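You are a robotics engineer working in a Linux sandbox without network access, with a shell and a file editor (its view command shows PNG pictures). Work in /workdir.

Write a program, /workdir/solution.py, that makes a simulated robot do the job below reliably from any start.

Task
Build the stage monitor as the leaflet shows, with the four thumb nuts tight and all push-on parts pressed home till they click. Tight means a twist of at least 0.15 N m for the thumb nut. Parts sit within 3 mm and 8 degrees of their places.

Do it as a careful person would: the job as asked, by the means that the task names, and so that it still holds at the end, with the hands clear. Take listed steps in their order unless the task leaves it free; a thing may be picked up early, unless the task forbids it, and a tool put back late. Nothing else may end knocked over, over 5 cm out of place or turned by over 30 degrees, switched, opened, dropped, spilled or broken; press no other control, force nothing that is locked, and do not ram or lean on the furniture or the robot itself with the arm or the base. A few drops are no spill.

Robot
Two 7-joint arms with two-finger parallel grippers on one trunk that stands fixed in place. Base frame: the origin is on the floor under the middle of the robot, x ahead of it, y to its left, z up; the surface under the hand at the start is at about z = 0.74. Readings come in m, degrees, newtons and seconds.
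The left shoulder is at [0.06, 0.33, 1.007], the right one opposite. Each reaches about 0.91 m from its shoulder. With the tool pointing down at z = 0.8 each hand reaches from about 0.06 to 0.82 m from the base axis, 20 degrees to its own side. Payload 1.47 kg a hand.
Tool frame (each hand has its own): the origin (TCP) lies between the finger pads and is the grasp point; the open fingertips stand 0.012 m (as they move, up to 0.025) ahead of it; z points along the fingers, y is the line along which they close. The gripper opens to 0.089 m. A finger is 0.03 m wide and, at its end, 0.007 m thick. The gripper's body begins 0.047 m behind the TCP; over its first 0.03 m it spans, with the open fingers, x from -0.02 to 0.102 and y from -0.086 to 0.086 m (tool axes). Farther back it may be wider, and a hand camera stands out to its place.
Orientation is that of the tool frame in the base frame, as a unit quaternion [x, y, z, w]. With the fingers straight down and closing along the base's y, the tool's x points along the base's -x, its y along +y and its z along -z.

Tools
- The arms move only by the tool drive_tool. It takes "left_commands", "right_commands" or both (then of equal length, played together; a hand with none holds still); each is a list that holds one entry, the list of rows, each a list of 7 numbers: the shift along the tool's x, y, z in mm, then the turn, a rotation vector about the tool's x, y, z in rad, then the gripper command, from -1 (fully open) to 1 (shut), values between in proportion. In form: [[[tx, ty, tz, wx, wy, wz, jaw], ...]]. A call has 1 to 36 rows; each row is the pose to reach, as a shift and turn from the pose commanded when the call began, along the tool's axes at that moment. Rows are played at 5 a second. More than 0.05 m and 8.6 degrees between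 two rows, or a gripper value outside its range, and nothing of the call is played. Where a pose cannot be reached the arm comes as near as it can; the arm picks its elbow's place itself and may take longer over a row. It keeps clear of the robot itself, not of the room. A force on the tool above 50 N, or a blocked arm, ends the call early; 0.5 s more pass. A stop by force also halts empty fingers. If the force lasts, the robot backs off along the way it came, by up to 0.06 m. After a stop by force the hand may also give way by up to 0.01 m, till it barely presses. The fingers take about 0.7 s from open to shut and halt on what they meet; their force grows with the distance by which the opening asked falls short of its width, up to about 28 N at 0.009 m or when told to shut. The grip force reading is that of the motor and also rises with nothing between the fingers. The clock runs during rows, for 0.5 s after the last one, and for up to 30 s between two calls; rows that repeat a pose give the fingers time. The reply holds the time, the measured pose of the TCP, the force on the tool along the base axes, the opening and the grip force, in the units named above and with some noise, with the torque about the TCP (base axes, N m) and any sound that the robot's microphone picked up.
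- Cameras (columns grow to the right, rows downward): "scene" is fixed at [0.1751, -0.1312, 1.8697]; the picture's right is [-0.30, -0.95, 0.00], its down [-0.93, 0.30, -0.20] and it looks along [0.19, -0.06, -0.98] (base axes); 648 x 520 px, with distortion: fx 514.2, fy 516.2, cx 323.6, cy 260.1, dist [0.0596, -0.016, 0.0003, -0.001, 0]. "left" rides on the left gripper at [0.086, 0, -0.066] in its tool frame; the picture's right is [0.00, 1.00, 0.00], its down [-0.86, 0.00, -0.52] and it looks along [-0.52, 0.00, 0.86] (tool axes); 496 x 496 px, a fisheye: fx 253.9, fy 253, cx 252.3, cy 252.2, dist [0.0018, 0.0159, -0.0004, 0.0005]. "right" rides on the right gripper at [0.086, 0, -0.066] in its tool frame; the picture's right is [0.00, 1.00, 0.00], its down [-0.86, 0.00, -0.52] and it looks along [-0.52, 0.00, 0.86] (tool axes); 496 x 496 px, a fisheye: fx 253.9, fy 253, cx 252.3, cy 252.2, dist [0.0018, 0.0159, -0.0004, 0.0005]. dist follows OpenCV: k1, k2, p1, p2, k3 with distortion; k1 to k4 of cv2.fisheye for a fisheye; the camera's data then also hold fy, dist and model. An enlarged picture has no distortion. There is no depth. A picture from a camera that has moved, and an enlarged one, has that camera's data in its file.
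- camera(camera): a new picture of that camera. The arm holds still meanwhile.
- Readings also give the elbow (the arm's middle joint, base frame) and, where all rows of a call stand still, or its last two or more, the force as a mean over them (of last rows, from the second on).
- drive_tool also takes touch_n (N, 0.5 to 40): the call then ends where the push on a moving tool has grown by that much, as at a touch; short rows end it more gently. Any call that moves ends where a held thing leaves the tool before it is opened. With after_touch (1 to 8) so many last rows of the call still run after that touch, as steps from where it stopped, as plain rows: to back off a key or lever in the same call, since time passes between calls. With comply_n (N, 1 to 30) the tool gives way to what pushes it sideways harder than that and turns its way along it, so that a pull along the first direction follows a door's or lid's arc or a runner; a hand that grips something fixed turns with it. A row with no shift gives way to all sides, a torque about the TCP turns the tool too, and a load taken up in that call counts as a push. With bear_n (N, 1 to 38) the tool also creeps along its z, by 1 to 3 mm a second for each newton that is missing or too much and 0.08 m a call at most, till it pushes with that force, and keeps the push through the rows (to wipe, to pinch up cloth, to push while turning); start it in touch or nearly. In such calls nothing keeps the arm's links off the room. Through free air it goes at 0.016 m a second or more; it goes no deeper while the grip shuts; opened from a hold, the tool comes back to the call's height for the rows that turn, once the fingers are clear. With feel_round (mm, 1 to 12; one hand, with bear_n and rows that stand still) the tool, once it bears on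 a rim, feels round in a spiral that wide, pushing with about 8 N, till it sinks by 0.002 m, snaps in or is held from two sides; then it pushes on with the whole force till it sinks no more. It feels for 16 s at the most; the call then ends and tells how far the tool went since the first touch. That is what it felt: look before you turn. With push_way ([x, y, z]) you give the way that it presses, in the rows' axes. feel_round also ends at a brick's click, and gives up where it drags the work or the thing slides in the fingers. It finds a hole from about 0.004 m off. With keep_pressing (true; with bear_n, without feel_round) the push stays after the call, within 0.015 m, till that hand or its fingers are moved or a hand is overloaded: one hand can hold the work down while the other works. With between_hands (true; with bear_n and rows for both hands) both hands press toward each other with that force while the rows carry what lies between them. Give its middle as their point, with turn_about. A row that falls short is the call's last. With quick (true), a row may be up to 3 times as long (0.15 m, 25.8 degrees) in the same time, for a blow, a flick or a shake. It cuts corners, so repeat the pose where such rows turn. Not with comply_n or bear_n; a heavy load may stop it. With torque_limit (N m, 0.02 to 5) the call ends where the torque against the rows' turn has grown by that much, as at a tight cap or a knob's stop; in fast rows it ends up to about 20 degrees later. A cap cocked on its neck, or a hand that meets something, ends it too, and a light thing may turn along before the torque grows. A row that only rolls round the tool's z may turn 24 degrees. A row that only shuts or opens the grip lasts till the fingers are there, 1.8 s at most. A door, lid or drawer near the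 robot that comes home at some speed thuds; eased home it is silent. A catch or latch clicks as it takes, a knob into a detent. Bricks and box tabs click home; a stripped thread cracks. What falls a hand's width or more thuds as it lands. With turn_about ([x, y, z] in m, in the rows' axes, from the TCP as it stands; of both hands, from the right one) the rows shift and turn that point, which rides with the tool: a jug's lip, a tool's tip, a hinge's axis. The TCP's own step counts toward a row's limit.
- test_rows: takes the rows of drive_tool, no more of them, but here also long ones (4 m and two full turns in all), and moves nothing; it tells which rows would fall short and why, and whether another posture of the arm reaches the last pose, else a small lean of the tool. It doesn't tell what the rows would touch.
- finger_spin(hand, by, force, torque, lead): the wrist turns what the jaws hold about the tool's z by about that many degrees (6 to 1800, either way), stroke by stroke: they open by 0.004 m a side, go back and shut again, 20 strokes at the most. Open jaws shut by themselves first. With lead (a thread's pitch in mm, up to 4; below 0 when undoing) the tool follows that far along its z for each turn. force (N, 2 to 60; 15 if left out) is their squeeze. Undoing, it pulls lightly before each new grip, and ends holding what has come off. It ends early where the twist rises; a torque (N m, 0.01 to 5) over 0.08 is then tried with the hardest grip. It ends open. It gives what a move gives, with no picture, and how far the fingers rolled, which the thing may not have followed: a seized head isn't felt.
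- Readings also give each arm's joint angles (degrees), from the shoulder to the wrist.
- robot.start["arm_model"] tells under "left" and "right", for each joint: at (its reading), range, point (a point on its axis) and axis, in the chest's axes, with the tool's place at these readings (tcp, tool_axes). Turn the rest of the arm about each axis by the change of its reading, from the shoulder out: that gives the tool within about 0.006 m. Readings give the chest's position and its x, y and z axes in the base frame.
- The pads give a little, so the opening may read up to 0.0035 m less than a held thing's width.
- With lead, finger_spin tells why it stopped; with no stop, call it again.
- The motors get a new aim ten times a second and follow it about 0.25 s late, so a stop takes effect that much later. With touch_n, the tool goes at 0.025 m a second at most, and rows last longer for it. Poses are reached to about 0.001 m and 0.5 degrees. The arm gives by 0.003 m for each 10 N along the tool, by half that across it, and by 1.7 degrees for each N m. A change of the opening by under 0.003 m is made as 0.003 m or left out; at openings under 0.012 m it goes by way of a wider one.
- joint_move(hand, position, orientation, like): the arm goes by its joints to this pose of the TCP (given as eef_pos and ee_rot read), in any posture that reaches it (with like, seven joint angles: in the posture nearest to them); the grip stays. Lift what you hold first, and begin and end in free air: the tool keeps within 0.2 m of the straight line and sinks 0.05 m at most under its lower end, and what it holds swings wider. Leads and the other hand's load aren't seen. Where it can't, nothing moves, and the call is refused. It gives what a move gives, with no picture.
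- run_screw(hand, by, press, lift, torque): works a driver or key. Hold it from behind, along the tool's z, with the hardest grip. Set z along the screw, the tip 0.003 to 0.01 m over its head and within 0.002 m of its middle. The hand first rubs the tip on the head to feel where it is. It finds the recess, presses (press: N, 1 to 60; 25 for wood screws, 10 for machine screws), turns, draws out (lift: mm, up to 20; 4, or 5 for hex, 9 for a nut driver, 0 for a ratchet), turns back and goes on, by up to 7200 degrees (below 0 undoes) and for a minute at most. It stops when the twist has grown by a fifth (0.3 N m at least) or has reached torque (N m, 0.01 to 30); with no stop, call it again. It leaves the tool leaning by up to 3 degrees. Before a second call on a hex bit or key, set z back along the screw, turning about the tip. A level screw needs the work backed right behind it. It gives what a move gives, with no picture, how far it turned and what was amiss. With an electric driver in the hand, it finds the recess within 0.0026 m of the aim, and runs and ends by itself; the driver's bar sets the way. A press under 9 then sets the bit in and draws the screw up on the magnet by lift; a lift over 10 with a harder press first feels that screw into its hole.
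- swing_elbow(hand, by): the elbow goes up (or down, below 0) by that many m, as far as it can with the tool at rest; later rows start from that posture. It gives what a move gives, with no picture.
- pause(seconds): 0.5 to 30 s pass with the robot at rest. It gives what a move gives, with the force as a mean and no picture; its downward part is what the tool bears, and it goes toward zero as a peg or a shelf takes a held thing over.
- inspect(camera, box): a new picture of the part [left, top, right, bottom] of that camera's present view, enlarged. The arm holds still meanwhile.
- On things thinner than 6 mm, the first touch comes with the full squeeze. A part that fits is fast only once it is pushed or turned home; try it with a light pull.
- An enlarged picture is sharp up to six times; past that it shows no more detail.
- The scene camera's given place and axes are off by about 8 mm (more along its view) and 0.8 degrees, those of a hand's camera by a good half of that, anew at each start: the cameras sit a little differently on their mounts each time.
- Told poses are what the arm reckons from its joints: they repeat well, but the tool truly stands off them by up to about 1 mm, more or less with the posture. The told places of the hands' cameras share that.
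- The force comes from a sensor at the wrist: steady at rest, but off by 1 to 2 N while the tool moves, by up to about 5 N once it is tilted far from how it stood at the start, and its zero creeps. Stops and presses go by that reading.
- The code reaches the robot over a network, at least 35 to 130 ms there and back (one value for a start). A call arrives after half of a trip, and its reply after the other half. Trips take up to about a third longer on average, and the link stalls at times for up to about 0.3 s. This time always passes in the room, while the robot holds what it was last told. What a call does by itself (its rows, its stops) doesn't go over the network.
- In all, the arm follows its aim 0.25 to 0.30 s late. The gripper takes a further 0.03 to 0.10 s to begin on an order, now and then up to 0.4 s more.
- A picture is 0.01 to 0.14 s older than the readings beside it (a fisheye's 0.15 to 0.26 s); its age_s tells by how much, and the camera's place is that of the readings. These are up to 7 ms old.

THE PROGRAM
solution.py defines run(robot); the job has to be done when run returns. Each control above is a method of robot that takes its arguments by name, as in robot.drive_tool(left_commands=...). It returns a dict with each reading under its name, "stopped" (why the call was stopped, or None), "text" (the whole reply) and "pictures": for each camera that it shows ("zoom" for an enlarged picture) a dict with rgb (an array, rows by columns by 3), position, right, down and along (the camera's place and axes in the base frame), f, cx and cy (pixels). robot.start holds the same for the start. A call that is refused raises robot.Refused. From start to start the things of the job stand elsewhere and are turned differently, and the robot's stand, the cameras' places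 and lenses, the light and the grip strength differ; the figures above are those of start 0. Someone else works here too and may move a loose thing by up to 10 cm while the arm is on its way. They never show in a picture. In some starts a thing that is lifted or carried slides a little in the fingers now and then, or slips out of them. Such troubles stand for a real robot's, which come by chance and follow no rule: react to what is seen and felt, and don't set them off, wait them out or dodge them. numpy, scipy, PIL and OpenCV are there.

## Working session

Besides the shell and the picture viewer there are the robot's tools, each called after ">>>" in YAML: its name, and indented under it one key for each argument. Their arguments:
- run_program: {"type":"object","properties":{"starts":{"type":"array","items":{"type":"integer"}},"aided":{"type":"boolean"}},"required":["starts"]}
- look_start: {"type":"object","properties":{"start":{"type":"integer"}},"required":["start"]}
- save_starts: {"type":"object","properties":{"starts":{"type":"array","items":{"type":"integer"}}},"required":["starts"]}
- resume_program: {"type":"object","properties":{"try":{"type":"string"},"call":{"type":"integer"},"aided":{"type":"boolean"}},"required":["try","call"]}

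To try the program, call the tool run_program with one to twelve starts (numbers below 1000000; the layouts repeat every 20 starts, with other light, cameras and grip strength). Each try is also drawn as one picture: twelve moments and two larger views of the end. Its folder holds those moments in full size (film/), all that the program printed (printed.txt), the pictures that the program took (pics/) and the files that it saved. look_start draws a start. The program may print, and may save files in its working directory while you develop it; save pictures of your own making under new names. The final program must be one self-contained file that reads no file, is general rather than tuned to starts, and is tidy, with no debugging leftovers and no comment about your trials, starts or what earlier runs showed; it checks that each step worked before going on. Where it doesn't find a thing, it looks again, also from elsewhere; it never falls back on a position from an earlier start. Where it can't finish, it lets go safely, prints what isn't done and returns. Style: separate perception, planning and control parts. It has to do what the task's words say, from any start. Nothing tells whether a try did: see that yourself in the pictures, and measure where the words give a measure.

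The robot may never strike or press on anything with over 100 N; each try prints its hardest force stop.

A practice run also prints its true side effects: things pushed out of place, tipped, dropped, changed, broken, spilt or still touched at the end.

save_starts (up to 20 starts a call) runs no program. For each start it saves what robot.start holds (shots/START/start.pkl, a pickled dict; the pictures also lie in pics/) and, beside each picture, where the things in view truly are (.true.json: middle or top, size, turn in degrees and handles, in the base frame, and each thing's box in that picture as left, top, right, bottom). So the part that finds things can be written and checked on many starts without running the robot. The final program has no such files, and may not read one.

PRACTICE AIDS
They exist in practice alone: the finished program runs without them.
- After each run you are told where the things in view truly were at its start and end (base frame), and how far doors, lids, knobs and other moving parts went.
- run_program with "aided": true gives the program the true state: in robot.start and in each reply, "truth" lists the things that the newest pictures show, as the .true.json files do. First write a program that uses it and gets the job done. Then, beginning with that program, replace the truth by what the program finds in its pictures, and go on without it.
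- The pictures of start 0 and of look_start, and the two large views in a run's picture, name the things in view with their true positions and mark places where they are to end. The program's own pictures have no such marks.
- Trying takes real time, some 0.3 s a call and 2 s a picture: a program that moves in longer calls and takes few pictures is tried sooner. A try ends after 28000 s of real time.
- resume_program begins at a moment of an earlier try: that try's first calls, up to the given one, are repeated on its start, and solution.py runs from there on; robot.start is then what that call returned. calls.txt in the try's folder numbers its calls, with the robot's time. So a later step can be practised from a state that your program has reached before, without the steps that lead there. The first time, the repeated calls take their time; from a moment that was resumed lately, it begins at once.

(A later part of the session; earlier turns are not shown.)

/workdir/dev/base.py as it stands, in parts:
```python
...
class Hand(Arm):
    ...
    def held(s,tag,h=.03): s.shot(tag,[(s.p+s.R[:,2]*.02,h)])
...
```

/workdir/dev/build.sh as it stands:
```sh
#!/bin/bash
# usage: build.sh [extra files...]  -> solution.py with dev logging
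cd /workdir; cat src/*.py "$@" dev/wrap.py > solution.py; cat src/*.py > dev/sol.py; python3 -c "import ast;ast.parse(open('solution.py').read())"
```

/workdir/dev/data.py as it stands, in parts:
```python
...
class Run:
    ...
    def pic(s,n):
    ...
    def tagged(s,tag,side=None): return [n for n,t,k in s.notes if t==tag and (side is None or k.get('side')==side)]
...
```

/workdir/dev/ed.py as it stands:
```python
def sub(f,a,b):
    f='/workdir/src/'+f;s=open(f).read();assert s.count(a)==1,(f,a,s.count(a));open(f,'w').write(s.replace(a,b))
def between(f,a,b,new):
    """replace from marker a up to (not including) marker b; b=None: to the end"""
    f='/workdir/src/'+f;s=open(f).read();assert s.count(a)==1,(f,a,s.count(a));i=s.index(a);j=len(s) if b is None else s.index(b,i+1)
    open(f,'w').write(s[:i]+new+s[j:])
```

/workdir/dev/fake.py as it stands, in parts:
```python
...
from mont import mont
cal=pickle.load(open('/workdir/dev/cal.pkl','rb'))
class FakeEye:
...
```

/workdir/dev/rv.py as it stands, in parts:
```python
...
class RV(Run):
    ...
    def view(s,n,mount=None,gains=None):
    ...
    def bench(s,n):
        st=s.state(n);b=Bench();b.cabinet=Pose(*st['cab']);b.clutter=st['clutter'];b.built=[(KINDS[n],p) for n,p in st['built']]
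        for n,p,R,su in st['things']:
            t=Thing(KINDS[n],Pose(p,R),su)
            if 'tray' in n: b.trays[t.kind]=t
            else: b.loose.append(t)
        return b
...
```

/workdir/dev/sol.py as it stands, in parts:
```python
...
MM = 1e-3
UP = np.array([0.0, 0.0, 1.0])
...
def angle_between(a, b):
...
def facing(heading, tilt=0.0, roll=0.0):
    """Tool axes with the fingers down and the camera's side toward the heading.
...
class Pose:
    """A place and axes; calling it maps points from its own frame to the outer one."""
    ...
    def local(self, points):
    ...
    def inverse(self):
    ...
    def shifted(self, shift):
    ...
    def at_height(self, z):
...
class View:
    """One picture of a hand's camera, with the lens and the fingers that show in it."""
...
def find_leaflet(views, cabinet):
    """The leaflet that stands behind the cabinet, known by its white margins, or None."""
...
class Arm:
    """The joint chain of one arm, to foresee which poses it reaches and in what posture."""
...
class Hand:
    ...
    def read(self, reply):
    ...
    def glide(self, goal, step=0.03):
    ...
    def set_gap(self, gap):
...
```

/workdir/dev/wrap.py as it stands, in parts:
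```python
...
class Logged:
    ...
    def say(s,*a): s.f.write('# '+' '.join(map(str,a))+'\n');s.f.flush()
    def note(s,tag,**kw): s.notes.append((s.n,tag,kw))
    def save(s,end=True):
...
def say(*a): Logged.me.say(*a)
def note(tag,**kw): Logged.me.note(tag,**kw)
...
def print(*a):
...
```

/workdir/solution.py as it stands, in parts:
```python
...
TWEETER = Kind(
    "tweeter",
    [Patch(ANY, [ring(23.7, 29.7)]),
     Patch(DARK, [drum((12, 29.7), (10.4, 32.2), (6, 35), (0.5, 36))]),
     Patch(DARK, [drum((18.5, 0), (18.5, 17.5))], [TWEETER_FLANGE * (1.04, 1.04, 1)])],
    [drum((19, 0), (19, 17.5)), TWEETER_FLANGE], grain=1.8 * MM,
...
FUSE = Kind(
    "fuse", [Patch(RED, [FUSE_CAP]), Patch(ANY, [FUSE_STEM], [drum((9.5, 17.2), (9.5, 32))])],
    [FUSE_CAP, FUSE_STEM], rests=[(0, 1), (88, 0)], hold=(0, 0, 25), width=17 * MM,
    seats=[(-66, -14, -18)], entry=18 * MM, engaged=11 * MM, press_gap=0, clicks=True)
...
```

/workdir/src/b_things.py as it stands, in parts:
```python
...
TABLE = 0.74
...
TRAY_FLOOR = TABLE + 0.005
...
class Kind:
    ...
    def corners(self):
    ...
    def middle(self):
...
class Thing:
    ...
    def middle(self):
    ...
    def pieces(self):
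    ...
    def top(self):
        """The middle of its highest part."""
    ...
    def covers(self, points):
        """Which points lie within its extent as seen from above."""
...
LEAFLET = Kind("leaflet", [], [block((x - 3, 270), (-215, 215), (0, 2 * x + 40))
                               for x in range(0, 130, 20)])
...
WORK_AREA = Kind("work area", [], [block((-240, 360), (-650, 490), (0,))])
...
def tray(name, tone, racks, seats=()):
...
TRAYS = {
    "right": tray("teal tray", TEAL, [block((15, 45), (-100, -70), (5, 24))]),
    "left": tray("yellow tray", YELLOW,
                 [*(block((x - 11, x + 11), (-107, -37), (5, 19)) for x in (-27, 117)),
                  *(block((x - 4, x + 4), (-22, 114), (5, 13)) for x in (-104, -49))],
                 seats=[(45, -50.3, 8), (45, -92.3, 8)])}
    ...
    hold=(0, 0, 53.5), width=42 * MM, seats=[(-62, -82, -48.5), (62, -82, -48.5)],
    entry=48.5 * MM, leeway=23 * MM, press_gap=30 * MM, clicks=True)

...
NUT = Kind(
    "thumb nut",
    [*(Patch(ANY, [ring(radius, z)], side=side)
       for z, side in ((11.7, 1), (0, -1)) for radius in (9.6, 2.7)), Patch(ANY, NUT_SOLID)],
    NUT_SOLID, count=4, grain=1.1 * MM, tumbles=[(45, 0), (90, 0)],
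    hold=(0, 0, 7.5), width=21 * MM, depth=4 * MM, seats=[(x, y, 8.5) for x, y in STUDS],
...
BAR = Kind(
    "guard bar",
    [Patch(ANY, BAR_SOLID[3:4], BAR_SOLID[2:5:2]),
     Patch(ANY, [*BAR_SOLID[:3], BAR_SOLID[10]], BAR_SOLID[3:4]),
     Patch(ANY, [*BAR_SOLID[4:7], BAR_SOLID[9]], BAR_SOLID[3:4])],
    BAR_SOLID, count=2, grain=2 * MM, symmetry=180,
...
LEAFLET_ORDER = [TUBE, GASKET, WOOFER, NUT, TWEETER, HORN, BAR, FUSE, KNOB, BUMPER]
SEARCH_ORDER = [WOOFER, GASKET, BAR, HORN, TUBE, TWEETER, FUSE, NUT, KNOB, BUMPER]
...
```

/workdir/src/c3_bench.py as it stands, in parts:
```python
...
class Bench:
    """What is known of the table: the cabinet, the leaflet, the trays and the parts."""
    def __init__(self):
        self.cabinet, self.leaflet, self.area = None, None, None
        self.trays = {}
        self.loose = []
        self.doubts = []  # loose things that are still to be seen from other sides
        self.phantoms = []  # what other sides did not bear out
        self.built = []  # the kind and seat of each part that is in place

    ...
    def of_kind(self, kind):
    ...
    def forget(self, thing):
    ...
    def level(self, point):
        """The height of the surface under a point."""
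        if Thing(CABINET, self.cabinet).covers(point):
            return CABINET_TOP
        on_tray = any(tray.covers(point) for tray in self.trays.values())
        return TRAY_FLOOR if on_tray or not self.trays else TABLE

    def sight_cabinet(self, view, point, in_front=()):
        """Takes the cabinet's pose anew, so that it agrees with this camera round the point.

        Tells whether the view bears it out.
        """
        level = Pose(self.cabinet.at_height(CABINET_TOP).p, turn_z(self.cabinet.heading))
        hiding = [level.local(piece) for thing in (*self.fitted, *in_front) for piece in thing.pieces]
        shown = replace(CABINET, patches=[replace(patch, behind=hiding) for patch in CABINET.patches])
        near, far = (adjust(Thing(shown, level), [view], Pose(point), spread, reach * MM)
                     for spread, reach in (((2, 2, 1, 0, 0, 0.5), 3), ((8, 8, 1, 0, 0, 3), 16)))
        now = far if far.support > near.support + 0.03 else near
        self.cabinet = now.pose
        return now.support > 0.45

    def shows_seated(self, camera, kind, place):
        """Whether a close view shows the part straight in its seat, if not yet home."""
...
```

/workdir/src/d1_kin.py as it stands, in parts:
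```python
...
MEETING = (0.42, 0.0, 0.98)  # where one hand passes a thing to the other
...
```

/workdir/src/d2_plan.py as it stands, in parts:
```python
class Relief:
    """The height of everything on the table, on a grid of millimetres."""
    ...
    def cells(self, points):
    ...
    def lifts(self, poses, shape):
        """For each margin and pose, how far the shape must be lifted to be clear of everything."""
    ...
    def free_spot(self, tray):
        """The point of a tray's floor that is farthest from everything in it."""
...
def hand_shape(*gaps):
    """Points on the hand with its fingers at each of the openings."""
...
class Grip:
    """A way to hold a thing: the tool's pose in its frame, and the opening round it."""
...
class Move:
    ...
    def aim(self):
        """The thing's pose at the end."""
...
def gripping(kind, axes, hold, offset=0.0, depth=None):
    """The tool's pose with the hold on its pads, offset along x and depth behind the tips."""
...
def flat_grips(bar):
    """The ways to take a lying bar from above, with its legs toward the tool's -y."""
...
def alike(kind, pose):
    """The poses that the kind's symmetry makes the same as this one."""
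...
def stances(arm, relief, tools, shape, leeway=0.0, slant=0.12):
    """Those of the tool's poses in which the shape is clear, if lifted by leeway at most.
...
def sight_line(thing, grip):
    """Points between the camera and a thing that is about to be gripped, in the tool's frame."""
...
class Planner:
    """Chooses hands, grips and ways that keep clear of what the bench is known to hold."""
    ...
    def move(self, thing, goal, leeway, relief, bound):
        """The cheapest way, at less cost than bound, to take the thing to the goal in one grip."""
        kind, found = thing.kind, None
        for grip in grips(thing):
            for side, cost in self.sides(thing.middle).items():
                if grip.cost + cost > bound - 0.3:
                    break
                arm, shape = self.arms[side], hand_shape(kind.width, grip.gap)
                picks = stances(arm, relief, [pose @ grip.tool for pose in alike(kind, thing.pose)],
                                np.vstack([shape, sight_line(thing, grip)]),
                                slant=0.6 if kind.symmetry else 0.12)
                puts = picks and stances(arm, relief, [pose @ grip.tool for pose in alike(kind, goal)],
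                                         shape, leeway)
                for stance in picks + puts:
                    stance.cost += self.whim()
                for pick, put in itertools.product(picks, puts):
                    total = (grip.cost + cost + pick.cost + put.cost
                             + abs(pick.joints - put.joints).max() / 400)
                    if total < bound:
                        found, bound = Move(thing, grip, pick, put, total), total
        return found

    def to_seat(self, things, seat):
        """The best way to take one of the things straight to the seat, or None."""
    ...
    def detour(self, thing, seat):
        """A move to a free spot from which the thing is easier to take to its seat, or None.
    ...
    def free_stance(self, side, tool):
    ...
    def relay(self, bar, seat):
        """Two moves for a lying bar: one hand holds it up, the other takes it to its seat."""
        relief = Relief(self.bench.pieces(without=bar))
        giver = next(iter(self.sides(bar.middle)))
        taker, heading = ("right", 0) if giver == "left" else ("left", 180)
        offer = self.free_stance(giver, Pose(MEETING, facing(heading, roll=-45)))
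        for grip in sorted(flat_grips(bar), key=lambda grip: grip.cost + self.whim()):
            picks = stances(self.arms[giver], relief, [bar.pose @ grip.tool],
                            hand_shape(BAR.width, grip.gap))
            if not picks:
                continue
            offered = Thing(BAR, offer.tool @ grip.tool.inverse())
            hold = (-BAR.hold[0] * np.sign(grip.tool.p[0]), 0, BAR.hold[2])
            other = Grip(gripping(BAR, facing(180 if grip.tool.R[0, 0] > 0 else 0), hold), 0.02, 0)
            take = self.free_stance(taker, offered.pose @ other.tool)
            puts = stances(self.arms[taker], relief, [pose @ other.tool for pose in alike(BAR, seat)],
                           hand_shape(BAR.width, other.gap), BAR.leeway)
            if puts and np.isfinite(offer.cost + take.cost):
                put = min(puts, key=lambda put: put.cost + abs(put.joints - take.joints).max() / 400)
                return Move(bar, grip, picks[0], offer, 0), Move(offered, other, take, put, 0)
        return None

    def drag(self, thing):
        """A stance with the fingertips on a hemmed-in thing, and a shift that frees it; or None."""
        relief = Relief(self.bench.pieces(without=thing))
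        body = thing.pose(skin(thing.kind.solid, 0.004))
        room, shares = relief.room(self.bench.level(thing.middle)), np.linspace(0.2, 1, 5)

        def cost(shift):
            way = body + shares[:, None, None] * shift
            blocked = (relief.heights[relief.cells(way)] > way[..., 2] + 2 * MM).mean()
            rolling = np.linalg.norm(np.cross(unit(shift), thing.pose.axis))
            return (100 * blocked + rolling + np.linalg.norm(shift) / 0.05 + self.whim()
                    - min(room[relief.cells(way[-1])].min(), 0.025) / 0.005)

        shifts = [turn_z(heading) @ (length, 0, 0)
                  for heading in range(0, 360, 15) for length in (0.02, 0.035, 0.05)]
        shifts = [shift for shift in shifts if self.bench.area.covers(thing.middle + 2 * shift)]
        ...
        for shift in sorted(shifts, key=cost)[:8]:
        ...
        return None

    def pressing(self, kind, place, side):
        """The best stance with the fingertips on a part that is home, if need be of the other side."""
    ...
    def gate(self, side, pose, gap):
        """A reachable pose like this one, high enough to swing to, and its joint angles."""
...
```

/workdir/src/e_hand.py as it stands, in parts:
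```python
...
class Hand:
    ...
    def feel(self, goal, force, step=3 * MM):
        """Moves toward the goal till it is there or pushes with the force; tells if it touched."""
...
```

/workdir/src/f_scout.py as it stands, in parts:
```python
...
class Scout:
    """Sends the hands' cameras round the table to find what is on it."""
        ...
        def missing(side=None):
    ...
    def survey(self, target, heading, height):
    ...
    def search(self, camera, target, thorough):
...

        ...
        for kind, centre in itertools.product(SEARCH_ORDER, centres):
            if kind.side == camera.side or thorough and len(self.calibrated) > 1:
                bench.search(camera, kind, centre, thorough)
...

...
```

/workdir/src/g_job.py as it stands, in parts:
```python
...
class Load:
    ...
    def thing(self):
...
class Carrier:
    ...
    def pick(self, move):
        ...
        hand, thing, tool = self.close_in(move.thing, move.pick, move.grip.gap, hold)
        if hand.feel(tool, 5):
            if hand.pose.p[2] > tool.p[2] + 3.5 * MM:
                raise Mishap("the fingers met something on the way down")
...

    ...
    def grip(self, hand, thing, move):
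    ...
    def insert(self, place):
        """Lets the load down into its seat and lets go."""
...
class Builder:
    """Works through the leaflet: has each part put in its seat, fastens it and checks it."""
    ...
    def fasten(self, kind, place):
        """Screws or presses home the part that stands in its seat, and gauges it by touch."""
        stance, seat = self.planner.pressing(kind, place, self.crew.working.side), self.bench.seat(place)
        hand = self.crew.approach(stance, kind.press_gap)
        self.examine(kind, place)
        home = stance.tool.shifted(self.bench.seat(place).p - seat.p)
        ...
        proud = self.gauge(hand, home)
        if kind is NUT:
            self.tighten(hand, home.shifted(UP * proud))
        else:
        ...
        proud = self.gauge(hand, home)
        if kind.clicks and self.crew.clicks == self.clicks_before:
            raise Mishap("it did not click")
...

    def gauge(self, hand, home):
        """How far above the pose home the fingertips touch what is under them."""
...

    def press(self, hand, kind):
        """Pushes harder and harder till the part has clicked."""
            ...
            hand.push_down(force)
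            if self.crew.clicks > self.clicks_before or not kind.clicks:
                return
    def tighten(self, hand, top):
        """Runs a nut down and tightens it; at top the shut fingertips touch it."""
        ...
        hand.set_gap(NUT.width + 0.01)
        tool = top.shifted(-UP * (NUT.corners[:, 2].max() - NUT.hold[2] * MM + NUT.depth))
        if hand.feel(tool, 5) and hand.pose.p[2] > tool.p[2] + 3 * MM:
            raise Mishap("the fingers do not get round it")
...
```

```bash
cd /workdir; cat > /tmp/e.py <<'EOF'
import sys;sys.path.insert(0,'/workdir/dev')
from ed import *
f='c3_bench.py'
sub(f,'''        self.trays = {}
''','''        self.cabinet_lost = False  # the last look did not show it where it was
        self.trays = {}
''')
sub(f,'''        self.cabinet = now.pose
        return now.support > 0.45
''','''        self.cabinet_lost = now.support < 0.45
        if not self.cabinet_lost:
            self.cabinet = now.pose
        return not self.cabinet_lost
''')
sub(f,'''        on_tray = any(tray.covers(point) for tray in self.trays.values())
        return TRAY_FLOOR if on_tray or not self.trays else TABLE
''','''        tray = self.trays.get(TRAYS["left" if self.cabinet.local(point)[1] > 0 else "right"])
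        return TRAY_FLOOR if tray is None or tray.covers(point) else TABLE
''')
sub('f_scout.py','if kind.side == camera.side or thorough and len(self.calibrated) > 1:','if thorough or kind.side == camera.side:')
sub('d2_plan.py','''    def drag(self, thing):''','''    def spare_place(self, side, thing, held):
        """A free spot for a thing as it is held, and the arm's joint angles above that."""
        spot = Relief(self.bench.pieces()).free_spot(self.bench.trays[TRAYS[side]])
        foot = np.r_[thing.middle[:2], thing.pose(thing.kind.corners)[:, 2].min()]
        pose = thing.pose.shifted(spot - foot)
        return pose, self.gate(side, pose @ held.inverse(), 0)[1]

    def drag(self, thing):''')
f='g_job.py'
between(f,'''        if kind is NUT:
            self.tighten(hand, home''','''        if kind.clicks and self.crew''','''        for _ in range(2 if kind is NUT else 1):
            if kind is NUT:
                self.tighten(hand, home.shifted(UP * proud))
            else:
                self.press(hand)
            hand.glide(hand.pose.at_height(home.p[2] + proud + 5 * MM))
            home = hand.aim.at_height(home.p[2])
            hand.set_gap(kind.press_gap)
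            proud = self.gauge(hand, home)
''')
sub(f,'''        if kind.clicks and self.crew.clicks == self.clicks_before:''','''        if kind is not NUT and self.crew.clicks == self.clicks_before:''')
sub(f,'''    def press(self, hand, kind):''','''    def press(self, hand):''')
sub(f,''' > self.clicks_before or not kind.clicks:''',''' > self.clicks_before:''')
sub(f,'''        tool = top.shifted(-UP * (NUT.corners[:, 2].max() - NUT.hold[2] * MM + NUT.depth))
''','''        tool = top.shifted(-UP * 6 * MM)
''')
sub(f,'''        """Screws or presses home the part that stands in its seat, and gauges it by touch."""''','''        """Screws or presses home the part that stands in its seat, and gauges it by touch.

        A nut gets a second turn from a new grip, at the height that the gauge gives.
        """''')
EOF
python /tmp/e.py; sed -i 's/, clicks=True//; /^    clicks: bool = False/d' src/b_things.py; grep -n clicks src/b_things.py
cat > dev/probe.py <<'EOF'


# ---------------------------------------------------------------- dev probes
import base64 as _b64
def _f(v,n=1): return '['+' '.join('%.*f'%(n,x) for x in v)+']'
def _pp(P): return (P.p.copy(),P.R.copy())
def _wrap(owner,name,after=None,before=None):
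    f=owner[name] if isinstance(owner,dict) else getattr(owner,name)
    def g(*a,**k):
        if before: before(*a,**k)
        t=_tm.process_time();r=f(*a,**k);_wrap.dt=_tm.process_time()-t
        if after: after(r,*a,**k)
        return r
    if isinstance(owner,dict): owner[name]=g
    else: setattr(owner,name,g)
def _viewinit(r,v,picture,tool,gap,mount,gains):
    v.n=Logged.me.n;note('view',tool=_pp(tool),gap=gap,mount=np.array(mount),gains=np.array(gains))
_wrap(View,'__init__',_viewinit)
_last=[]
def _adj(r,thing,views,pivot,spread,reach):
    import sys
    k=2
    while sys._getframe(k).f_code.co_name in('refine','<listcomp>','<genexpr>','best','g'): k+=1
    who=sys._getframe(k).f_code.co_name
    if who!='triangulate': note('adjust',who=who,kind=thing.kind.name,views=[v.n for v in views],a=_pp(thing.pose),b=_pp(r.pose),pivot=_pp(pivot),spread=spread,reach=reach,support=r.support)
    _last.append(r)
    if who in('identify','check','search_racks','triangulate','shows_seated','find_tray'): return
    x=pivot.inverse()@r.pose@thing.pose.inverse()@pivot
    say(who,thing.kind.name,[v.n for v in views],'s%.2f'%r.support,_f(x.p*1e3),_f(Rotation.from_matrix(x.R).as_rotvec(degrees=True)),'at',_f(r.middle*1e3),'t%.0f'%r.tilt)
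_wrap(globals(),'adjust',_adj)
def _seated(r,b,c,kind,place):
    off=lambda t:b.seat(place).local(t.middle)-kind.middle
    t=max(_last,key=lambda t:t.support-np.hypot(*off(t)[:2])/.02);say('seated',kind.name,Logged.me.n,r,'s%.2f'%t.support,_f(off(t)*1e3),'t%.1f'%t.tilt)
_wrap(Bench,'shows_seated',_seated,lambda *a:_last.clear())
_td=lambda t:'%s %s t%.0f s%.2f'%(t.kind.name,_f(t.middle*1e3,0),t.tilt,t.support)
def _tri(r,t,views,level):
    say('study',_td(t),[v.n for v in views],'->',_td(r),'%.1fs'%_wrap.dt);note('study',kind=t.kind.name,a=_pp(t.pose),b=_pp(r.pose),views=[v.n for v in views],level=level,support=r.support)
_wrap(globals(),'triangulate',_tri)
_wrap(Bench,'admit',before=lambda b,t,v:b.built and say('admit',_td(t)))
_wrap(globals(),'calibrate',lambda r,*a:say('calib',_f(r[0][:3]*1e3),_f(np.degrees(r[0][3:]),2),_f(r[1].p*1e3),'%.2f'%r[1].heading,_f(r[2],2)))
_wrap(globals(),'find_leaflet',lambda r,*a:say('board',r and (_f(r.pose.p,3),round(r.pose.heading))))
_wrap(Scout,'search',lambda r,s,c,centre,thorough:say('search',_f(centre,2),'%.0fs'%_wrap.dt,'missing',[k.name for k in SEARCH_ORDER if s.bench.missing(k)],'weak',[_td(t) for t in s.bench.loose if t.support<.65]))
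def _desc(m):
    return '%s %s t%.0f c%.1f(g%.1f p%.1f u%.1f) gap%.0f h%.0f/%.0f t%.0f/%.0f lift%.1f'%(m.pick.side[0],_f(m.thing.middle*1e3,0),m.thing.tilt,m.cost,m.grip.cost,m.pick.cost,m.put.cost,m.grip.gap*1e3,m.pick.tool.heading,m.put.tool.heading,angle_between(m.pick.tool.axis,-UP),angle_between(m.put.tool.axis,-UP),m.put.lift*1e3)
_wrap(Carrier,'pick',before=lambda s,m:say('PICK',_desc(m)))
_wrap(Carrier,'draw_out',before=lambda s,t,st,sh:say('DRAG',_td(t),_f(sh*1e3),'h%.0f'%st.tool.heading,_f((st.tool.p-t.top)*1e3)))
_wrap(Carrier,'set_down',before=lambda s,p,j:say('SETDOWN',_f(p.p*1e3)))
def _state(s):
    b=s.bench
    return dict(cab=_pp(b.cabinet),area=_pp(b.area.pose),things=[(t.kind.name,*_pp(t.pose),t.support) for t in [*b.trays.values(),*b.loose]],leaflet=b.leaflet and _pp(b.leaflet.pose),built=[(k.name,p) for k,p in b.built],
      hands={n:(h.camera.mount,h.camera.gains,h.jaw,h.parked) for n,h in s.crew.hands.items()})
def _fit(s,kind,place): say('====',kind.name,place,'call',Logged.me.n,'t %.0f'%Logged.me.t);note('state',**_state(s));Logged.me.save(False)
_wrap(Builder,'fit',before=_fit)
_wrap(Builder,'gauge',lambda r,s,h,home:say('gauge %.1f'%(r*1e3),'clicks',s.crew.clicks-s.clicks_before))
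def _feel(r,h,goal,force,step=0): 
    if r or force<8: say('   feel',force,'short %.1f'%((h.pose.p[2]-goal.p[2])*1e3),'side',_f((h.pose.p-goal.p)[:2]*1e3),'T' if r else '')
_wrap(Hand,'feel',_feel)
def _letgo(c):
    say('LETGO',_td(c.load.thing),'above aim %.1f'%((c.load.thing.pose.p[2]-c.load.move.aim.p[2])*1e3))
_wrap(Carrier,'let_go',before=_letgo)
RESUME=None
def _restore(scout):
    st=_pk.loads(_b64.b64decode(RESUME));b=scout.bench;K={k.name:k for k in [*LEAFLET_ORDER,*TRAYS.values()]}
    b.cabinet=Pose(*st['cab']);b.area=Thing(WORK_AREA,Pose(*st['area']));b.leaflet=st['leaflet'] and Thing(LEAFLET,Pose(*st['leaflet']));b.built=[(K[n],p) for n,p in st['built']]
    for n,p,R,s in st['things']:
        t=Thing(K[n],Pose(p,R),s)
        if 'tray' in n: b.trays[t.kind]=t
        else: b.loose.append(t)
    for n,(m,g,j,p) in st['hands'].items():
        h=scout.crew.hands[n];h.camera.mount,h.camera.gains,h.jaw,h.parked=m,g,j,p
    scout.calibrated=set(TRAYS);done=list(b.built)
    f=Builder.fit
    Builder.fit=lambda s,k,p:None if (k,p) in done else f(s,k,p)
_gb=Scout.get_bearings
Scout.get_bearings=lambda s:_restore(s) if RESUME else _gb(s)
EOF
python - <<'EOF'
s=open('/workdir/dev/rv.py').read()
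s=s.replace("b.clutter=st['clutter'];","b.area=Thing(WORK_AREA,Pose(*st.get('area',st['cab'])));b.leaflet=st.get('leaflet') and Thing(LEAFLET,Pose(*st['leaflet']));")
open('/workdir/dev/rv.py','w').write(s)
EOF
dev/build.sh dev/probe.py; cd dev; cat > t_plan.py <<'EOF'
from fake import *
from sol import *
import pickle,sys,time
np.set_printoptions(suppress=True,precision=2,linewidth=170)
KINDS={k.name:k for k in [*LEAFLET_ORDER,*TRAYS.values()]}
B=pickle.load(open('benches.pkl','rb'))
def load(k):
    p,R,things=B[k];b=Bench();b.cabinet=Pose(p,R);b.area=Thing(WORK_AREA,b.cabinet)
    r=survey(k);m,p,R,g=cal[k]['right'];b.leaflet=find_leaflet([View(r.pic(n),Pose(),.0889,m*0,g) if 0 else OV(r.pic(n),.0889,m*0,g) for n in r.tagged('calib','right')[:5]],b.cabinet)
    for n,p,R,s in things:
        t=Thing(KINDS[n],Pose(p,R),s)
        if 'tray' in n: b.trays[t.kind]=t
        else: b.loose.append(t)
    st=pickle.load(open('/workdir/shots/%d/start.pkl'%k,'rb'))
    return b,Planner({s:Arm(st,s) for s in('left','right')},b)
from draw import View as OV
def desc(m):
    g=m.grip
    return '%s c%.1f(g%.1f p%.1f u%.1f) gap%.0f h%.0f/%.0f t%.0f/%.0f lift%.1f'%(m.pick.side[0],m.cost,g.cost,m.pick.cost,m.put.cost,g.gap*1e3,m.pick.tool.heading,m.put.tool.heading,angle_between(m.pick.tool.axis,-UP),angle_between(m.put.tool.axis,-UP),m.put.lift*1e3)
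def one(k):
    b,P=load(k);out=[];T0=time.time()
    for kind in LEAFLET_ORDER:
        for seat in kind.seats:
            goal=b.seat(seat)
            ts=b.of_kind(kind)
            if not ts: continue
            t0=time.time();tag='';t=ts[0]
            for it in range(3):
                ts=b.of_kind(kind);t=ts[0]
                best=P.to_seat(ts,goal)
                if not best and kind is BAR:
                    r=P.relay(t,goal);best=r and r[0];tag+='RELAY '
                if best: break
                if m:=P.detour(t,goal): tag+='DETOUR(%s) '%desc(m);t.pose=m.aim
                elif d:=P.drag(t): tag+='DRAG(%s ax%s h%.0f off%s) '%(d[1]*1e3,t.pose.axis,d[0].tool.heading,(d[0].tool.p-t.top)[:2]*1e3);t.pose=t.pose.shifted(d[1])
                else: break
            t=best.thing if best else ts[0]
            dt=time.time()-t0
            b.forget(t);b.built.append((kind,seat))
            pr=''
            if kind.press_gap is not None:
                s=P.pressing(kind,seat,best.pick.side if best else 'right');pr='press %s %.1f'%(s.side[0],s.cost)
                if s.cost>1.5: tag+='P '
            if not best or best.cost>2.5 or dt>6 or tag or V: out.append('  %s tilt%.0f %s%s %.1fs %s'%(kind.name,t.tilt,tag,desc(best) if best else 'NONE',dt,pr))
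    print(k,'%.0fs\n'%(time.time()-T0)+'\n'.join(out),flush=True)
V=len(sys.argv)==2
if __name__=='__main__':
    import multiprocessing as mp
    cv2.setNumThreads(1)
    mp.Pool(2).map(one,list(map(int,sys.argv[1:])) or range(20),1)
EOF
time OMP_NUM_THREADS=1 python t_plan.py
```

```text
1 25s
  thumb nut tilt0 r c5.3(g4.0 p1.0 u0.2) gap31 h-45/15 t12/12 lift1.0 1.1s press r 0.0
  fuse tilt88 DETOUR(r c3.6(g0.6 p3.0 u0.0) gap27 h8/27 t1/2 lift0.0) r c2.8(g1.1 p0.0 u1.4) gap27 h-153/165 t2/90 lift1.8 16.0s press r 0.0
2 13s
  thumb nut tilt0 r c2.6(g2.2 p0.0 u0.2) gap31 h15/120 t0/0 lift1.1 0.3s press r 0.0
  guard bar tilt107 RELAY l c0.0(g0.8 p3.2 u0.0) gap20 h180/0 t0/45 lift0.0 0.2s press l 0.0
  fuse tilt87 r c2.9(g0.4 p0.5 u1.5) gap27 h-65/90 t22/65 lift7.4 2.9s press r 0.0
  bumper tilt0 r c5.5(g4.0 p1.0 u0.3) gap32 h-30/90 t12/12 lift0.0 1.5s press r 0.0
3 7s
  fuse tilt89 r c5.0(g1.4 p1.0 u2.3) gap27 h-23/166 t1/90 lift0.0 1.1s press r 0.0
0 49s
  guard bar tilt95 RELAY l c0.0(g2.9 p0.0 u0.0) gap20 h-157/0 t0/45 lift0.0 0.3s press l 0.0
  fuse tilt88 DRAG([24.75 24.75  0.  ] ax[0.48 0.88 0.04] h90 off[0. 0.]) r c4.6(g1.1 p0.0 u3.2) gap27 h-118/165 t2/90 lift1.8 7.9s press r 0.0
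  bumper tilt0 DRAG([43.3 25.   0. ] ax[0. 0. 1.] h0 off[0. 0.]) r c0.5(g0.0 p0.0 u0.3) gap32 h-150/15 t0/0 lift0.0 28.6s press r 0.0
4 7s
  thumb nut tilt0 r c2.6(g2.2 p0.0 u0.2) gap31 h-75/60 t0/0 lift1.1 0.5s press r 0.0
  fuse tilt86 r c6.3(g0.2 p1.0 u4.3) gap27 h163/60 t8/78 lift8.2 1.1s press r 0.1
  bumper tilt0 r c3.1(g1.5 p1.1 u0.3) gap32 h180/-105 t0/0 lift0.0 0.5s press r 0.0
5 11s
  port tube tilt86 r c3.2(g1.0 p1.0 u1.0) gap52 h-176/-106 t21/65 lift23.0 1.1s press r 0.0
  fuse tilt87 r c3.9(g1.3 p0.0 u2.3) gap27 h-120/-121 t9/78 lift8.8 1.6s press r 0.0
6 20s
  thumb nut tilt0 r c2.6(g2.2 p0.0 u0.2) gap31 h-60/-60 t0/0 lift1.1 0.4s press r 0.0
  guard bar tilt0 r c2.6(g0.2 p0.0 u0.3) gap20 h-3/0 t0/0 lift0.0 1.8s press r 0.0
  guard bar tilt111 RELAY DRAG([24.75 24.75  0.  ] ax[ 0.93 -0.03 -0.36] h90 off[0. 0.]) RELAY DRAG([20.  0.  0.] ax[ 0.93 -0.03 -0.36] h0 off[0. 0.]) RELAY DRAG([-19.32   5.18   0.  ] ax[ 0.93 -0.03 -0.36] h0 off[0. 0.]) NONE 9.2s press r 0.0
  bumper tilt0 r c2.7(g2.2 p0.0 u0.3) gap32 h-15/-15 t0/0 lift0.0 0.3s press r 0.0
8 8s
  fuse tilt89 r c3.3(g0.9 p0.3 u1.9) gap27 h49/165 t1/90 lift5.8 1.5s press r 0.0
  bumper tilt0 r c5.5(g4.0 p1.0 u0.3) gap32 h-75/-15 t12/12 lift0.0 1.0s press r 0.0
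7 26s
  port tube tilt85 r c3.2(g0.0 p1.4 u1.3) gap52 h-93/75 t5/90 lift21.8 3.1s press r 0.0
  gasket tilt0 l c3.8(g2.4 p0.0 u1.2) gap21 h-95/-90 t12/12 lift1.7 2.4s 
  woofer tilt0 l c2.5(g2.1 p0.0 u0.3) gap32 h-65/-60 t25/25 lift0.6 6.3s 
  guard bar tilt0 r c2.6(g0.2 p0.0 u0.3) gap20 h-5/-0 t0/0 lift0.0 7.7s press r 0.0
  guard bar tilt0 l c2.8(g1.2 p0.0 u1.5) gap20 h175/180 t12/12 lift1.9 1.9s press r 0.0
  fuse tilt89 r c7.6(g1.7 p3.0 u2.7) gap23 h62/150 t1/90 lift5.8 0.9s press r 0.0
9 16s
  thumb nut tilt0 r c2.6(g2.2 p0.0 u0.2) gap31 h-30/-30 t0/0 lift1.1 0.3s press r 0.0
  fuse tilt89 DRAG([19.32  5.18  0.  ] ax[ 1.   -0.04  0.02] h0 off[0. 0.]) r c3.4(g1.1 p0.5 u1.4) gap27 h178/165 t1/90 lift1.8 8.0s press r 0.0
10 12s
  fuse tilt88 DRAG([-50.   0.   0.] ax[-1.    0.01  0.03] h0 off[0. 0.]) r c3.8(g1.1 p0.0 u2.4) gap27 h-1/166 t2/90 lift1.8 8.1s press r 0.0
11 7s

12 16s
  thumb nut tilt0 r c3.4(g1.8 p1.2 u0.3) gap31 h-0/-0 t12/12 lift0.0 1.0s press r 0.0
  fuse tilt90 DRAG([-35.36  35.36   0.  ] ax[-0.84  0.54  0.  ] h0 off[0. 0.]) r c4.7(g1.1 p0.0 u3.3) gap27 h-33/165 t0/90 lift1.8 7.8s press r 0.0
14 13s
  fuse tilt90 r c4.2(g1.9 p0.3 u1.7) gap23 h-37/150 t0/90 lift1.8 0.9s press r 0.0
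13 30s
  thumb nut tilt0 r c2.6(g2.2 p0.0 u0.2) gap31 h-45/75 t0/0 lift1.1 0.3s press r 0.0
  fuse tilt88 DETOUR(r c4.4(g0.6 p3.6 u0.0) gap27 h119/27 t2/2 lift0.0) r c4.1(g0.2 p0.0 u3.6) gap27 h27/45 t10/78 lift8.2 16.7s press r 0.1
16 12s
  fuse tilt88 r c5.5(g0.2 p0.3 u4.6) gap27 h-31/60 t10/78 lift8.2 1.2s press r 0.0
17 11s
  guard bar tilt0 r c2.6(g0.2 p0.0 u0.3) gap20 h-0/-0 t0/0 lift0.0 3.8s press r 0.0
15 34s
  thumb nut tilt0 r c2.6(g2.2 p0.0 u0.2) gap31 h-135/-30 t0/0 lift1.1 0.3s press r 0.0
  fuse tilt88 DETOUR(r c2.9(g1.7 p1.0 u0.0) gap27 h-9/-153 t28/27 lift0.0) r c4.2(g0.2 p0.0 u3.6) gap27 h27/45 t10/78 lift8.2 18.8s press r 0.1
19 8s
  fuse tilt89 r c3.8(g1.1 p0.0 u2.4) gap27 h-150/165 t1/90 lift1.8 1.2s press r 0.0
18 21s
  thumb nut tilt0 r c2.6(g2.2 p0.1 u0.2) gap31 h15/15 t0/0 lift1.1 0.7s press r 0.0
  guard bar tilt0 l c3.5(g1.6 p1.0 u0.4) gap16 h0/-180 t0/0 lift0.0 0.6s press l 0.6
  fuse tilt87 DRAG([-43.3  25.    0. ] ax[ 0.94 -0.34  0.05] h-30 off[0. 0.]) r c3.7(g0.2 p0.0 u3.1) gap27 h-20/60 t9/78 lift8.7 7.3s press r 0.0
  bumper tilt0 r c3.0(g1.5 p1.0 u0.3) gap32 h-0/60 t0/0 lift0.0 0.7s press r 0.0
real	3m1.258s
user	5m43.631s
sys	0m3.048s
```

```bash
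cd /workdir/dev; cat > /tmp/t.py <<'EOF'
import sys;sys.path.insert(0,'/workdir/dev')
from t_plan import *
b,P=load(6)
for kind in LEAFLET_ORDER[:6]:
    for s in kind.seats: b.forget(b.of_kind(kind)[0]);b.built.append((kind,s))
bar=max(b.of_kind(BAR),key=lambda t:t.tilt);print(bar.middle,bar.tilt,bar.pose(np.array(BAR.hold)*MM),bar.pose(BAR.corners)[:,2].min())
relief=Relief(b.pieces(without=bar));offer=P.free_stance('left',Pose(MEETING,facing(0,roll=-45)));print(offer.cost)
for grip in flat_grips(bar):
    picks=stances(P.arms['left'],relief,[bar.pose@grip.tool],hand_shape(BAR.width,grip.gap))
    offered=Thing(BAR,offer.tool@grip.tool.inverse());hold=(-BAR.hold[0]*np.sign(grip.tool.p[0]),0,BAR.hold[2])
    other=Grip(gripping(BAR,facing(180 if grip.tool.R[0,0]>0 else 0),hold),0.02,0);take=P.free_stance('right',offered.pose@other.tool)
    puts=stances(P.arms['right'],relief,[pose@other.tool for pose in alike(BAR,b.seat(BAR.seats[1]))],hand_shape(BAR.width,other.gap),BAR.leeway)
    print(round(grip.cost,1),len(picks),take.cost,len(puts),relief.lifts([bar.pose@grip.tool],hand_shape(BAR.width,grip.gap)).T*1e3)
ims=[]
for k in (6,0):
    b,P=load(k);h=Relief(b.pieces()).heights;t=b.trays[TRAYS['left' if k==6 else 'right']];r,c=Relief([]).cells(t.pose.p)
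    ims.append(cv2.applyColorMap(np.uint8(np.clip((h[r-170:r+170,c-200:c+200]-.74)*4000,0,255)),cv2.COLORMAP_TURBO))
cv2.imwrite('/tmp/a.png',cv2.resize(np.hstack(ims),None,fx=1.5,fy=1.5))
EOF
python /tmp/t.py 2>&1 | head -24
```

```text
[0.53 0.01 0.75] 110.86285311698623 [0.55 0.04 0.75] 0.739923060449789
0.0
0.0 0 0.0 2 [[6.93 6.93 6.93 6.93]]
0.4 0 0.01462244084032714 2 [[7.02 7.02 7.02 7.02]]
0.8 0 9.32768410590964e-05 2 [[3.93 3.93 3.93 3.93]]
0.8 0 0.0 2 [[6.93 6.93 6.93 6.93]]
0.8 0 0.060255798768197845 2 [[7.1 7.1 7.1 7.1]]
1.1 0 0.0002753805627323257 2 [[2.43 2.43 2.43 2.43]]
1.1 0 0.018364635786776776 2 [[4.02 4.02 4.02 4.02]]
1.2 0 0.01462244084032714 2 [[7.02 7.02 7.02 7.02]]
1.5 0 0.02035792169703203 2 [[2.52 2.52 2.52 2.52]]
1.6 0 9.32768410590964e-05 2 [[3.93 3.93 3.93 3.93]]
1.6 0 0.06789549825595152 2 [[4.1 4.1 4.1 4.1]]
1.6 0 0.060255798768197845 2 [[7.1 7.1 7.1 7.1]]
1.8 0 0.0 2 [[ 6.57  6.57  6.57 15.42]]
1.9 0 0.0002753805627323257 2 [[2.43 2.43 2.43 2.43]]
1.9 0 0.07181452081299881 2 [[2.6 2.6 2.6 2.6]]
1.9 0 0.018364635786776776 2 [[4.02 4.02 4.02 4.02]]
2.2 0 0.0 2 [[55.47 55.47 55.47 55.47]]
2.3 0 0.02035792169703203 2 [[2.52 2.52 2.52 2.52]]
2.4 0 0.06789549825595152 2 [[4.1 4.1 4.1 4.1]]
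2.5 0 0.0 2 [[ 3.57  3.57  3.57 12.42]]
2.6 0 0.0 2 [[ 6.57  6.57  6.57 15.56]]
2.6 0 0.0 2 [[55.39 55.39 55.39 55.39]]
```

View /tmp/a.png

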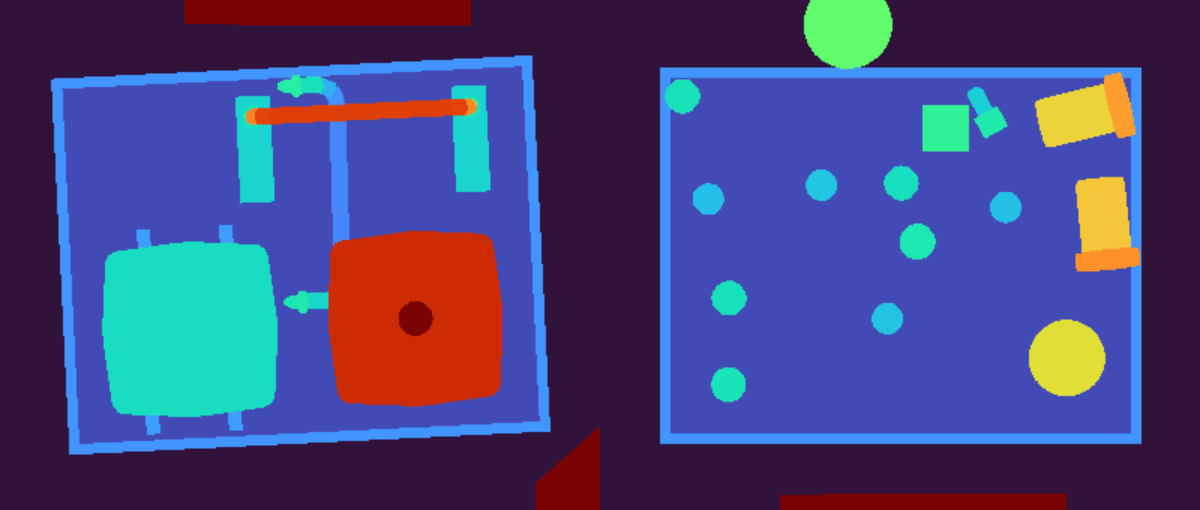

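```bash
cd /workdir; cat > /tmp/e.py <<'EOF'
import sys;sys.path.insert(0,'/workdir/dev')
from ed import *
f='d2_plan.py'
sub(f,'''                                np.vstack([shape, sight_line(thing, grip)]),
                                slant=''','''                                np.vstack([shape, sight_line(thing, grip)]), 1.2 * MM,
                                slant=''')
sub(f,'''                            hand_shape(BAR.width, grip.gap))
            if not picks:''','''                            hand_shape(BAR.width, grip.gap), (0.5 + self.daring) * MM)
            if not picks:''')
sub('g_job.py','''        if hand.feel(tool, 5):
            if hand.pose.p[2] > tool.p[2] + 3.5''','''        if hand.feel(tool.shifted(UP * move.pick.lift), 5):
            if hand.pose.p[2] > tool.p[2] + 3.5''')
EOF
python /tmp/e.py; dev/build.sh dev/probe.py; cd dev; python t_plan.py 0 | tail -6; cat > t_seat.py <<'EOF'
from rv import *
import sys,collections
class Cam:
    def __init__(s,v): s.v=v
    def close_up(s,t): return s.v
last=[]
A=sol.adjust
def adj(*a): r=A(*a);last.append(r);return r
sol.adjust=adj
out=collections.defaultdict(list)
for d in sorted(glob.glob('/workdir/runs/016_*')):
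    r=RV(d);states=[(m,k) for m,t,k in r.notes if t=='state']
    for n,k in r.adj:
        if k['who']=='inspect':
            b=r.bench(n-1);K=KINDS[k['kind']];a=Pose(*k['a']);place=min(K.seats,key=lambda p:np.linalg.norm(b.seat(p).p-a.p))
            b.cabinet=a@Pose(-np.array(place)*MM);b.built.append((K,place))
            last.clear();c0=b.cabinet;ok=b.sight_cabinet(r.view(n-1),a.p);cs='%.2f/%.2f'%(last[0].support,last[1].support);mv=np.linalg.norm(b.seat(place).p-a.p)*1e3
            last.clear();s=b.shows_seated(Cam(r.view(n)),K,place)
            off=lambda t:b.seat(place).local(t.middle)-K.middle
            t=max(last,key=lambda t:t.support-np.hypot(*off(t)[:2])/.02)
            out[K.name].append('%s:%d old%.2f cab %s mv%.1f %s s%.2f %s t%.1f'%(d[-7:],n,k['support'],cs,mv,s,t.support,off(t)*1e3,t.tilt))
for k,v in out.items():
    print(k);print('\n'.join('  '+x for i,x in enumerate(v) if i<4 or 'False' in x or k in('gasket','woofer')))
EOF
time python t_seat.py
```

```text
  fuse tilt88 DRAG([24.75 24.75  0.  ] ax[0.48 0.88 0.04] h90 off[0. 0.]) r c4.6(g1.1 p0.0 u3.2) gap27 h-118/165 t2/90 lift1.8 7.8s press r 0.0
  level knob tilt0 r c0.4(g0.0 p0.0 u0.3) gap33 h90/90 t0/0 lift0.0 0.1s press r 0.0
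  bumper tilt0 r c0.7(g0.0 p0.0 u0.6) gap32 h105/120 t0/0 lift0.0 0.4s press r 0.2
  bumper tilt0 r c1.3(g0.0 p0.9 u0.3) gap32 h90/90 t0/0 lift0.0 0.7s press r 0.0
  bumper tilt0 r c2.0(g1.2 p0.4 u0.3) gap32 h-0/60 t12/12 lift0.0 1.0s press r 0.0
  bumper tilt0 r c2.8(g2.2 p0.0 u0.3) gap32 h-45/90 t0/0 lift0.0 0.3s press r 0.0
port tube
  _start0:121 old0.70 cab 0.83/0.83 mv0.4 True s1.00 [ 0.81 -0.26  0.11] t0.3
  _start0:169 old0.70 cab 0.84/0.84 mv0.6 True s1.00 [ 0.03  0.31 -0.48] t0.2
  _start1:115 old0.71 cab 0.97/0.97 mv0.3 True s1.00 [-0.1  -0.2   1.97] t0.2
  _start1:146 old0.71 cab 0.92/0.88 mv1.0 True s1.00 [-0.2  -0.18 -0.82] t0.2
gasket
  _start0:192 old0.77 cab 0.98/0.98 mv0.4 True s0.78 [ 0.11 -0.52  1.75] t0.1
  _start1:177 old0.82 cab 0.88/0.87 mv0.3 True s0.81 [ 0.12 -0.24  1.66] t0.3
  start10:185 old0.89 cab 0.99/0.99 mv0.5 True s0.90 [ 0.   -0.55  1.96] t0.3
  _start2:225 old0.86 cab 0.99/0.99 mv2.1 True s0.85 [0.03 0.29 0.68] t0.2
  _start4:180 old0.82 cab 0.97/0.97 mv1.5 True s0.83 [0.08 0.94 1.53] t0.1
  _start5:170 old0.86 cab 0.99/0.99 mv0.3 True s0.89 [ 0.45 -0.48  1.8 ] t0.1
  _start6:194 old0.78 cab 0.98/0.96 mv0.4 True s0.78 [ 0.63 -0.62  1.81] t0.1
  _start7:234 old0.92 cab 0.99/0.99 mv3.7 True s0.93 [-0.27 -0.26  1.77] t0.1
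  _start8:198 old0.79 cab 0.96/0.96 mv0.3 True s0.79 [0.07 0.16 0.83] t0.2
  _start9:174 old0.85 cab 0.99/0.99 mv0.2 True s0.83 [ 0.42 -0.42  0.55] t0.1
woofer
  _start0:214 old0.96 cab 0.82/0.82 mv0.1 True s0.95 [0.16 0.22 0.31] t0.1
  _start1:199 old0.87 cab 0.84/0.84 mv0.1 True s0.90 [ 0.18 -0.35  0.45] t0.2
  start10:207 old0.89 cab 1.00/1.00 mv0.4 True s0.91 [0.13 0.04 1.36] t0.3
  _start2:248 old0.92 cab 0.99/1.00 mv2.8 True s0.93 [1.35 0.67 0.3 ] t0.2
  _start4:202 old0.92 cab 1.00/1.00 mv0.3 True s0.92 [ 0.7  -0.1   1.02] t0.2
  _start5:192 old0.84 cab 0.93/0.93 mv0.2 True s0.83 [ 0.28 -0.6   0.29] t0.2
  _start6:216 old0.89 cab 0.95/0.95 mv0.4 True s0.88 [-0.37 -0.27  0.61] t0.1
  _start7:257 old0.30 cab 0.08/0.97 mv7.3 True s0.93 [0.13 0.46 1.34] t0.3
  _start8:220 old0.92 cab 1.00/0.99 mv0.2 True s0.92 [ 0.32 -0.18  0.65] t0.1
  _start9:196 old0.92 cab 0.96/0.96 mv0.3 True s0.92 [ 0.1  -0.27  0.79] t0.2
thumb nut
  _start0:240 old0.93 cab 0.81/0.83 mv0.9 True s0.89 [-0.28 -0.74  2.06] t0.1
  _start0:266 old0.66 cab 0.57/0.75 mv3.8 True s0.92 [-0.1  -0.18  2.41] t0.0
  _start0:291 old0.28 cab 0.30/0.87 mv6.6 True s0.94 [-0.28 -0.33  2.34] t0.1
  _start0:317 old0.39 cab 0.12/0.53 mv3.6 True s0.92 [ 0.31 -0.18  2.28] t0.1
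tweeter
  _start0:347 old1.00 cab 0.16/0.77 mv2.6 True s1.00 [ 0.59  0.3  -0.08] t0.2
  start10:344 old1.00 cab 0.82/0.86 mv0.6 True s1.00 [ 0.67 -0.42 -0.21] t0.2
  _start2:381 old1.00 cab 0.91/0.91 mv0.2 True s1.00 [ 0.63 -0.03 -0.06] t0.2
  _start4:335 old1.00 cab 0.90/0.89 mv0.6 True s1.00 [ 0.64  0.1  -0.15] t0.2
horn
  _start0:378 old0.87 cab 0.24/0.69 mv2.1 True s0.89 [-0.24 -0.16  0.32] t0.1
  start10:374 old0.84 cab 0.83/0.83 mv0.2 True s0.85 [-0.2  -0.24  0.16] t0.1
  _start2:412 old0.89 cab 0.90/0.91 mv0.5 True s0.91 [ 0.21 -0.18  1.51] t0.1
  _start4:364 old0.90 cab 0.83/0.83 mv0.1 True s0.91 [-0.13 -0.25  0.17] t0.0
guard bar
  _start0:409 old0.82 cab 0.17/0.89 mv3.0 True s0.80 [0.08 0.36 0.39] t0.1
  _start0:458 old0.81 cab 0.25/0.62 mv1.3 True s0.80 [-0.12 -0.11 -0.01] t0.1
  start10:404 old0.93 cab 0.91/0.91 mv0.1 True s0.87 [0.02 0.29 2.37] t0.0
  start10:435 old0.95 cab 0.99/0.99 mv0.1 True s0.91 [0.05 0.36 2.25] t0.2
fuse
  _start4:462 old0.72 cab 0.01/0.81 mv4.2 True s0.98 [0.11 0.52 2.22] t0.1
level knob
  _start4:494 old0.98 cab 0.40/0.88 mv3.8 True s0.97 [-0.32 -0.19  0.36] t0.1
bumper
  _start4:524 old1.00 cab 0.59/0.92 mv5.2 True s1.00 [0.15 0.41 2.07] t0.0
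  _start4:556 old1.00 cab 0.59/0.80 mv4.4 True s1.00 [ 0.23 -0.18  2.08] t0.0
  _start4:586 old0.16 cab 0.70/0.70 mv0.5 False s0.08 [ 0.01  0.   -0.02] t0.0
  _start4:620 old0.00 cab 0.10/0.10 mv0.0 False s0.00 [0. 0. 0.] t0.0
real	0m31.354s
user	0m31.230s
sys	0m0.142s
```

```bash
cd /workdir; cat > /tmp/x.py <<'EOF'
LEAFLET_ORDER[:]=[TWEETER,FUSE]
EOF
dev/build.sh dev/probe.py /tmp/x.py; python -c "
import solution"
```

```text
(no output)
```

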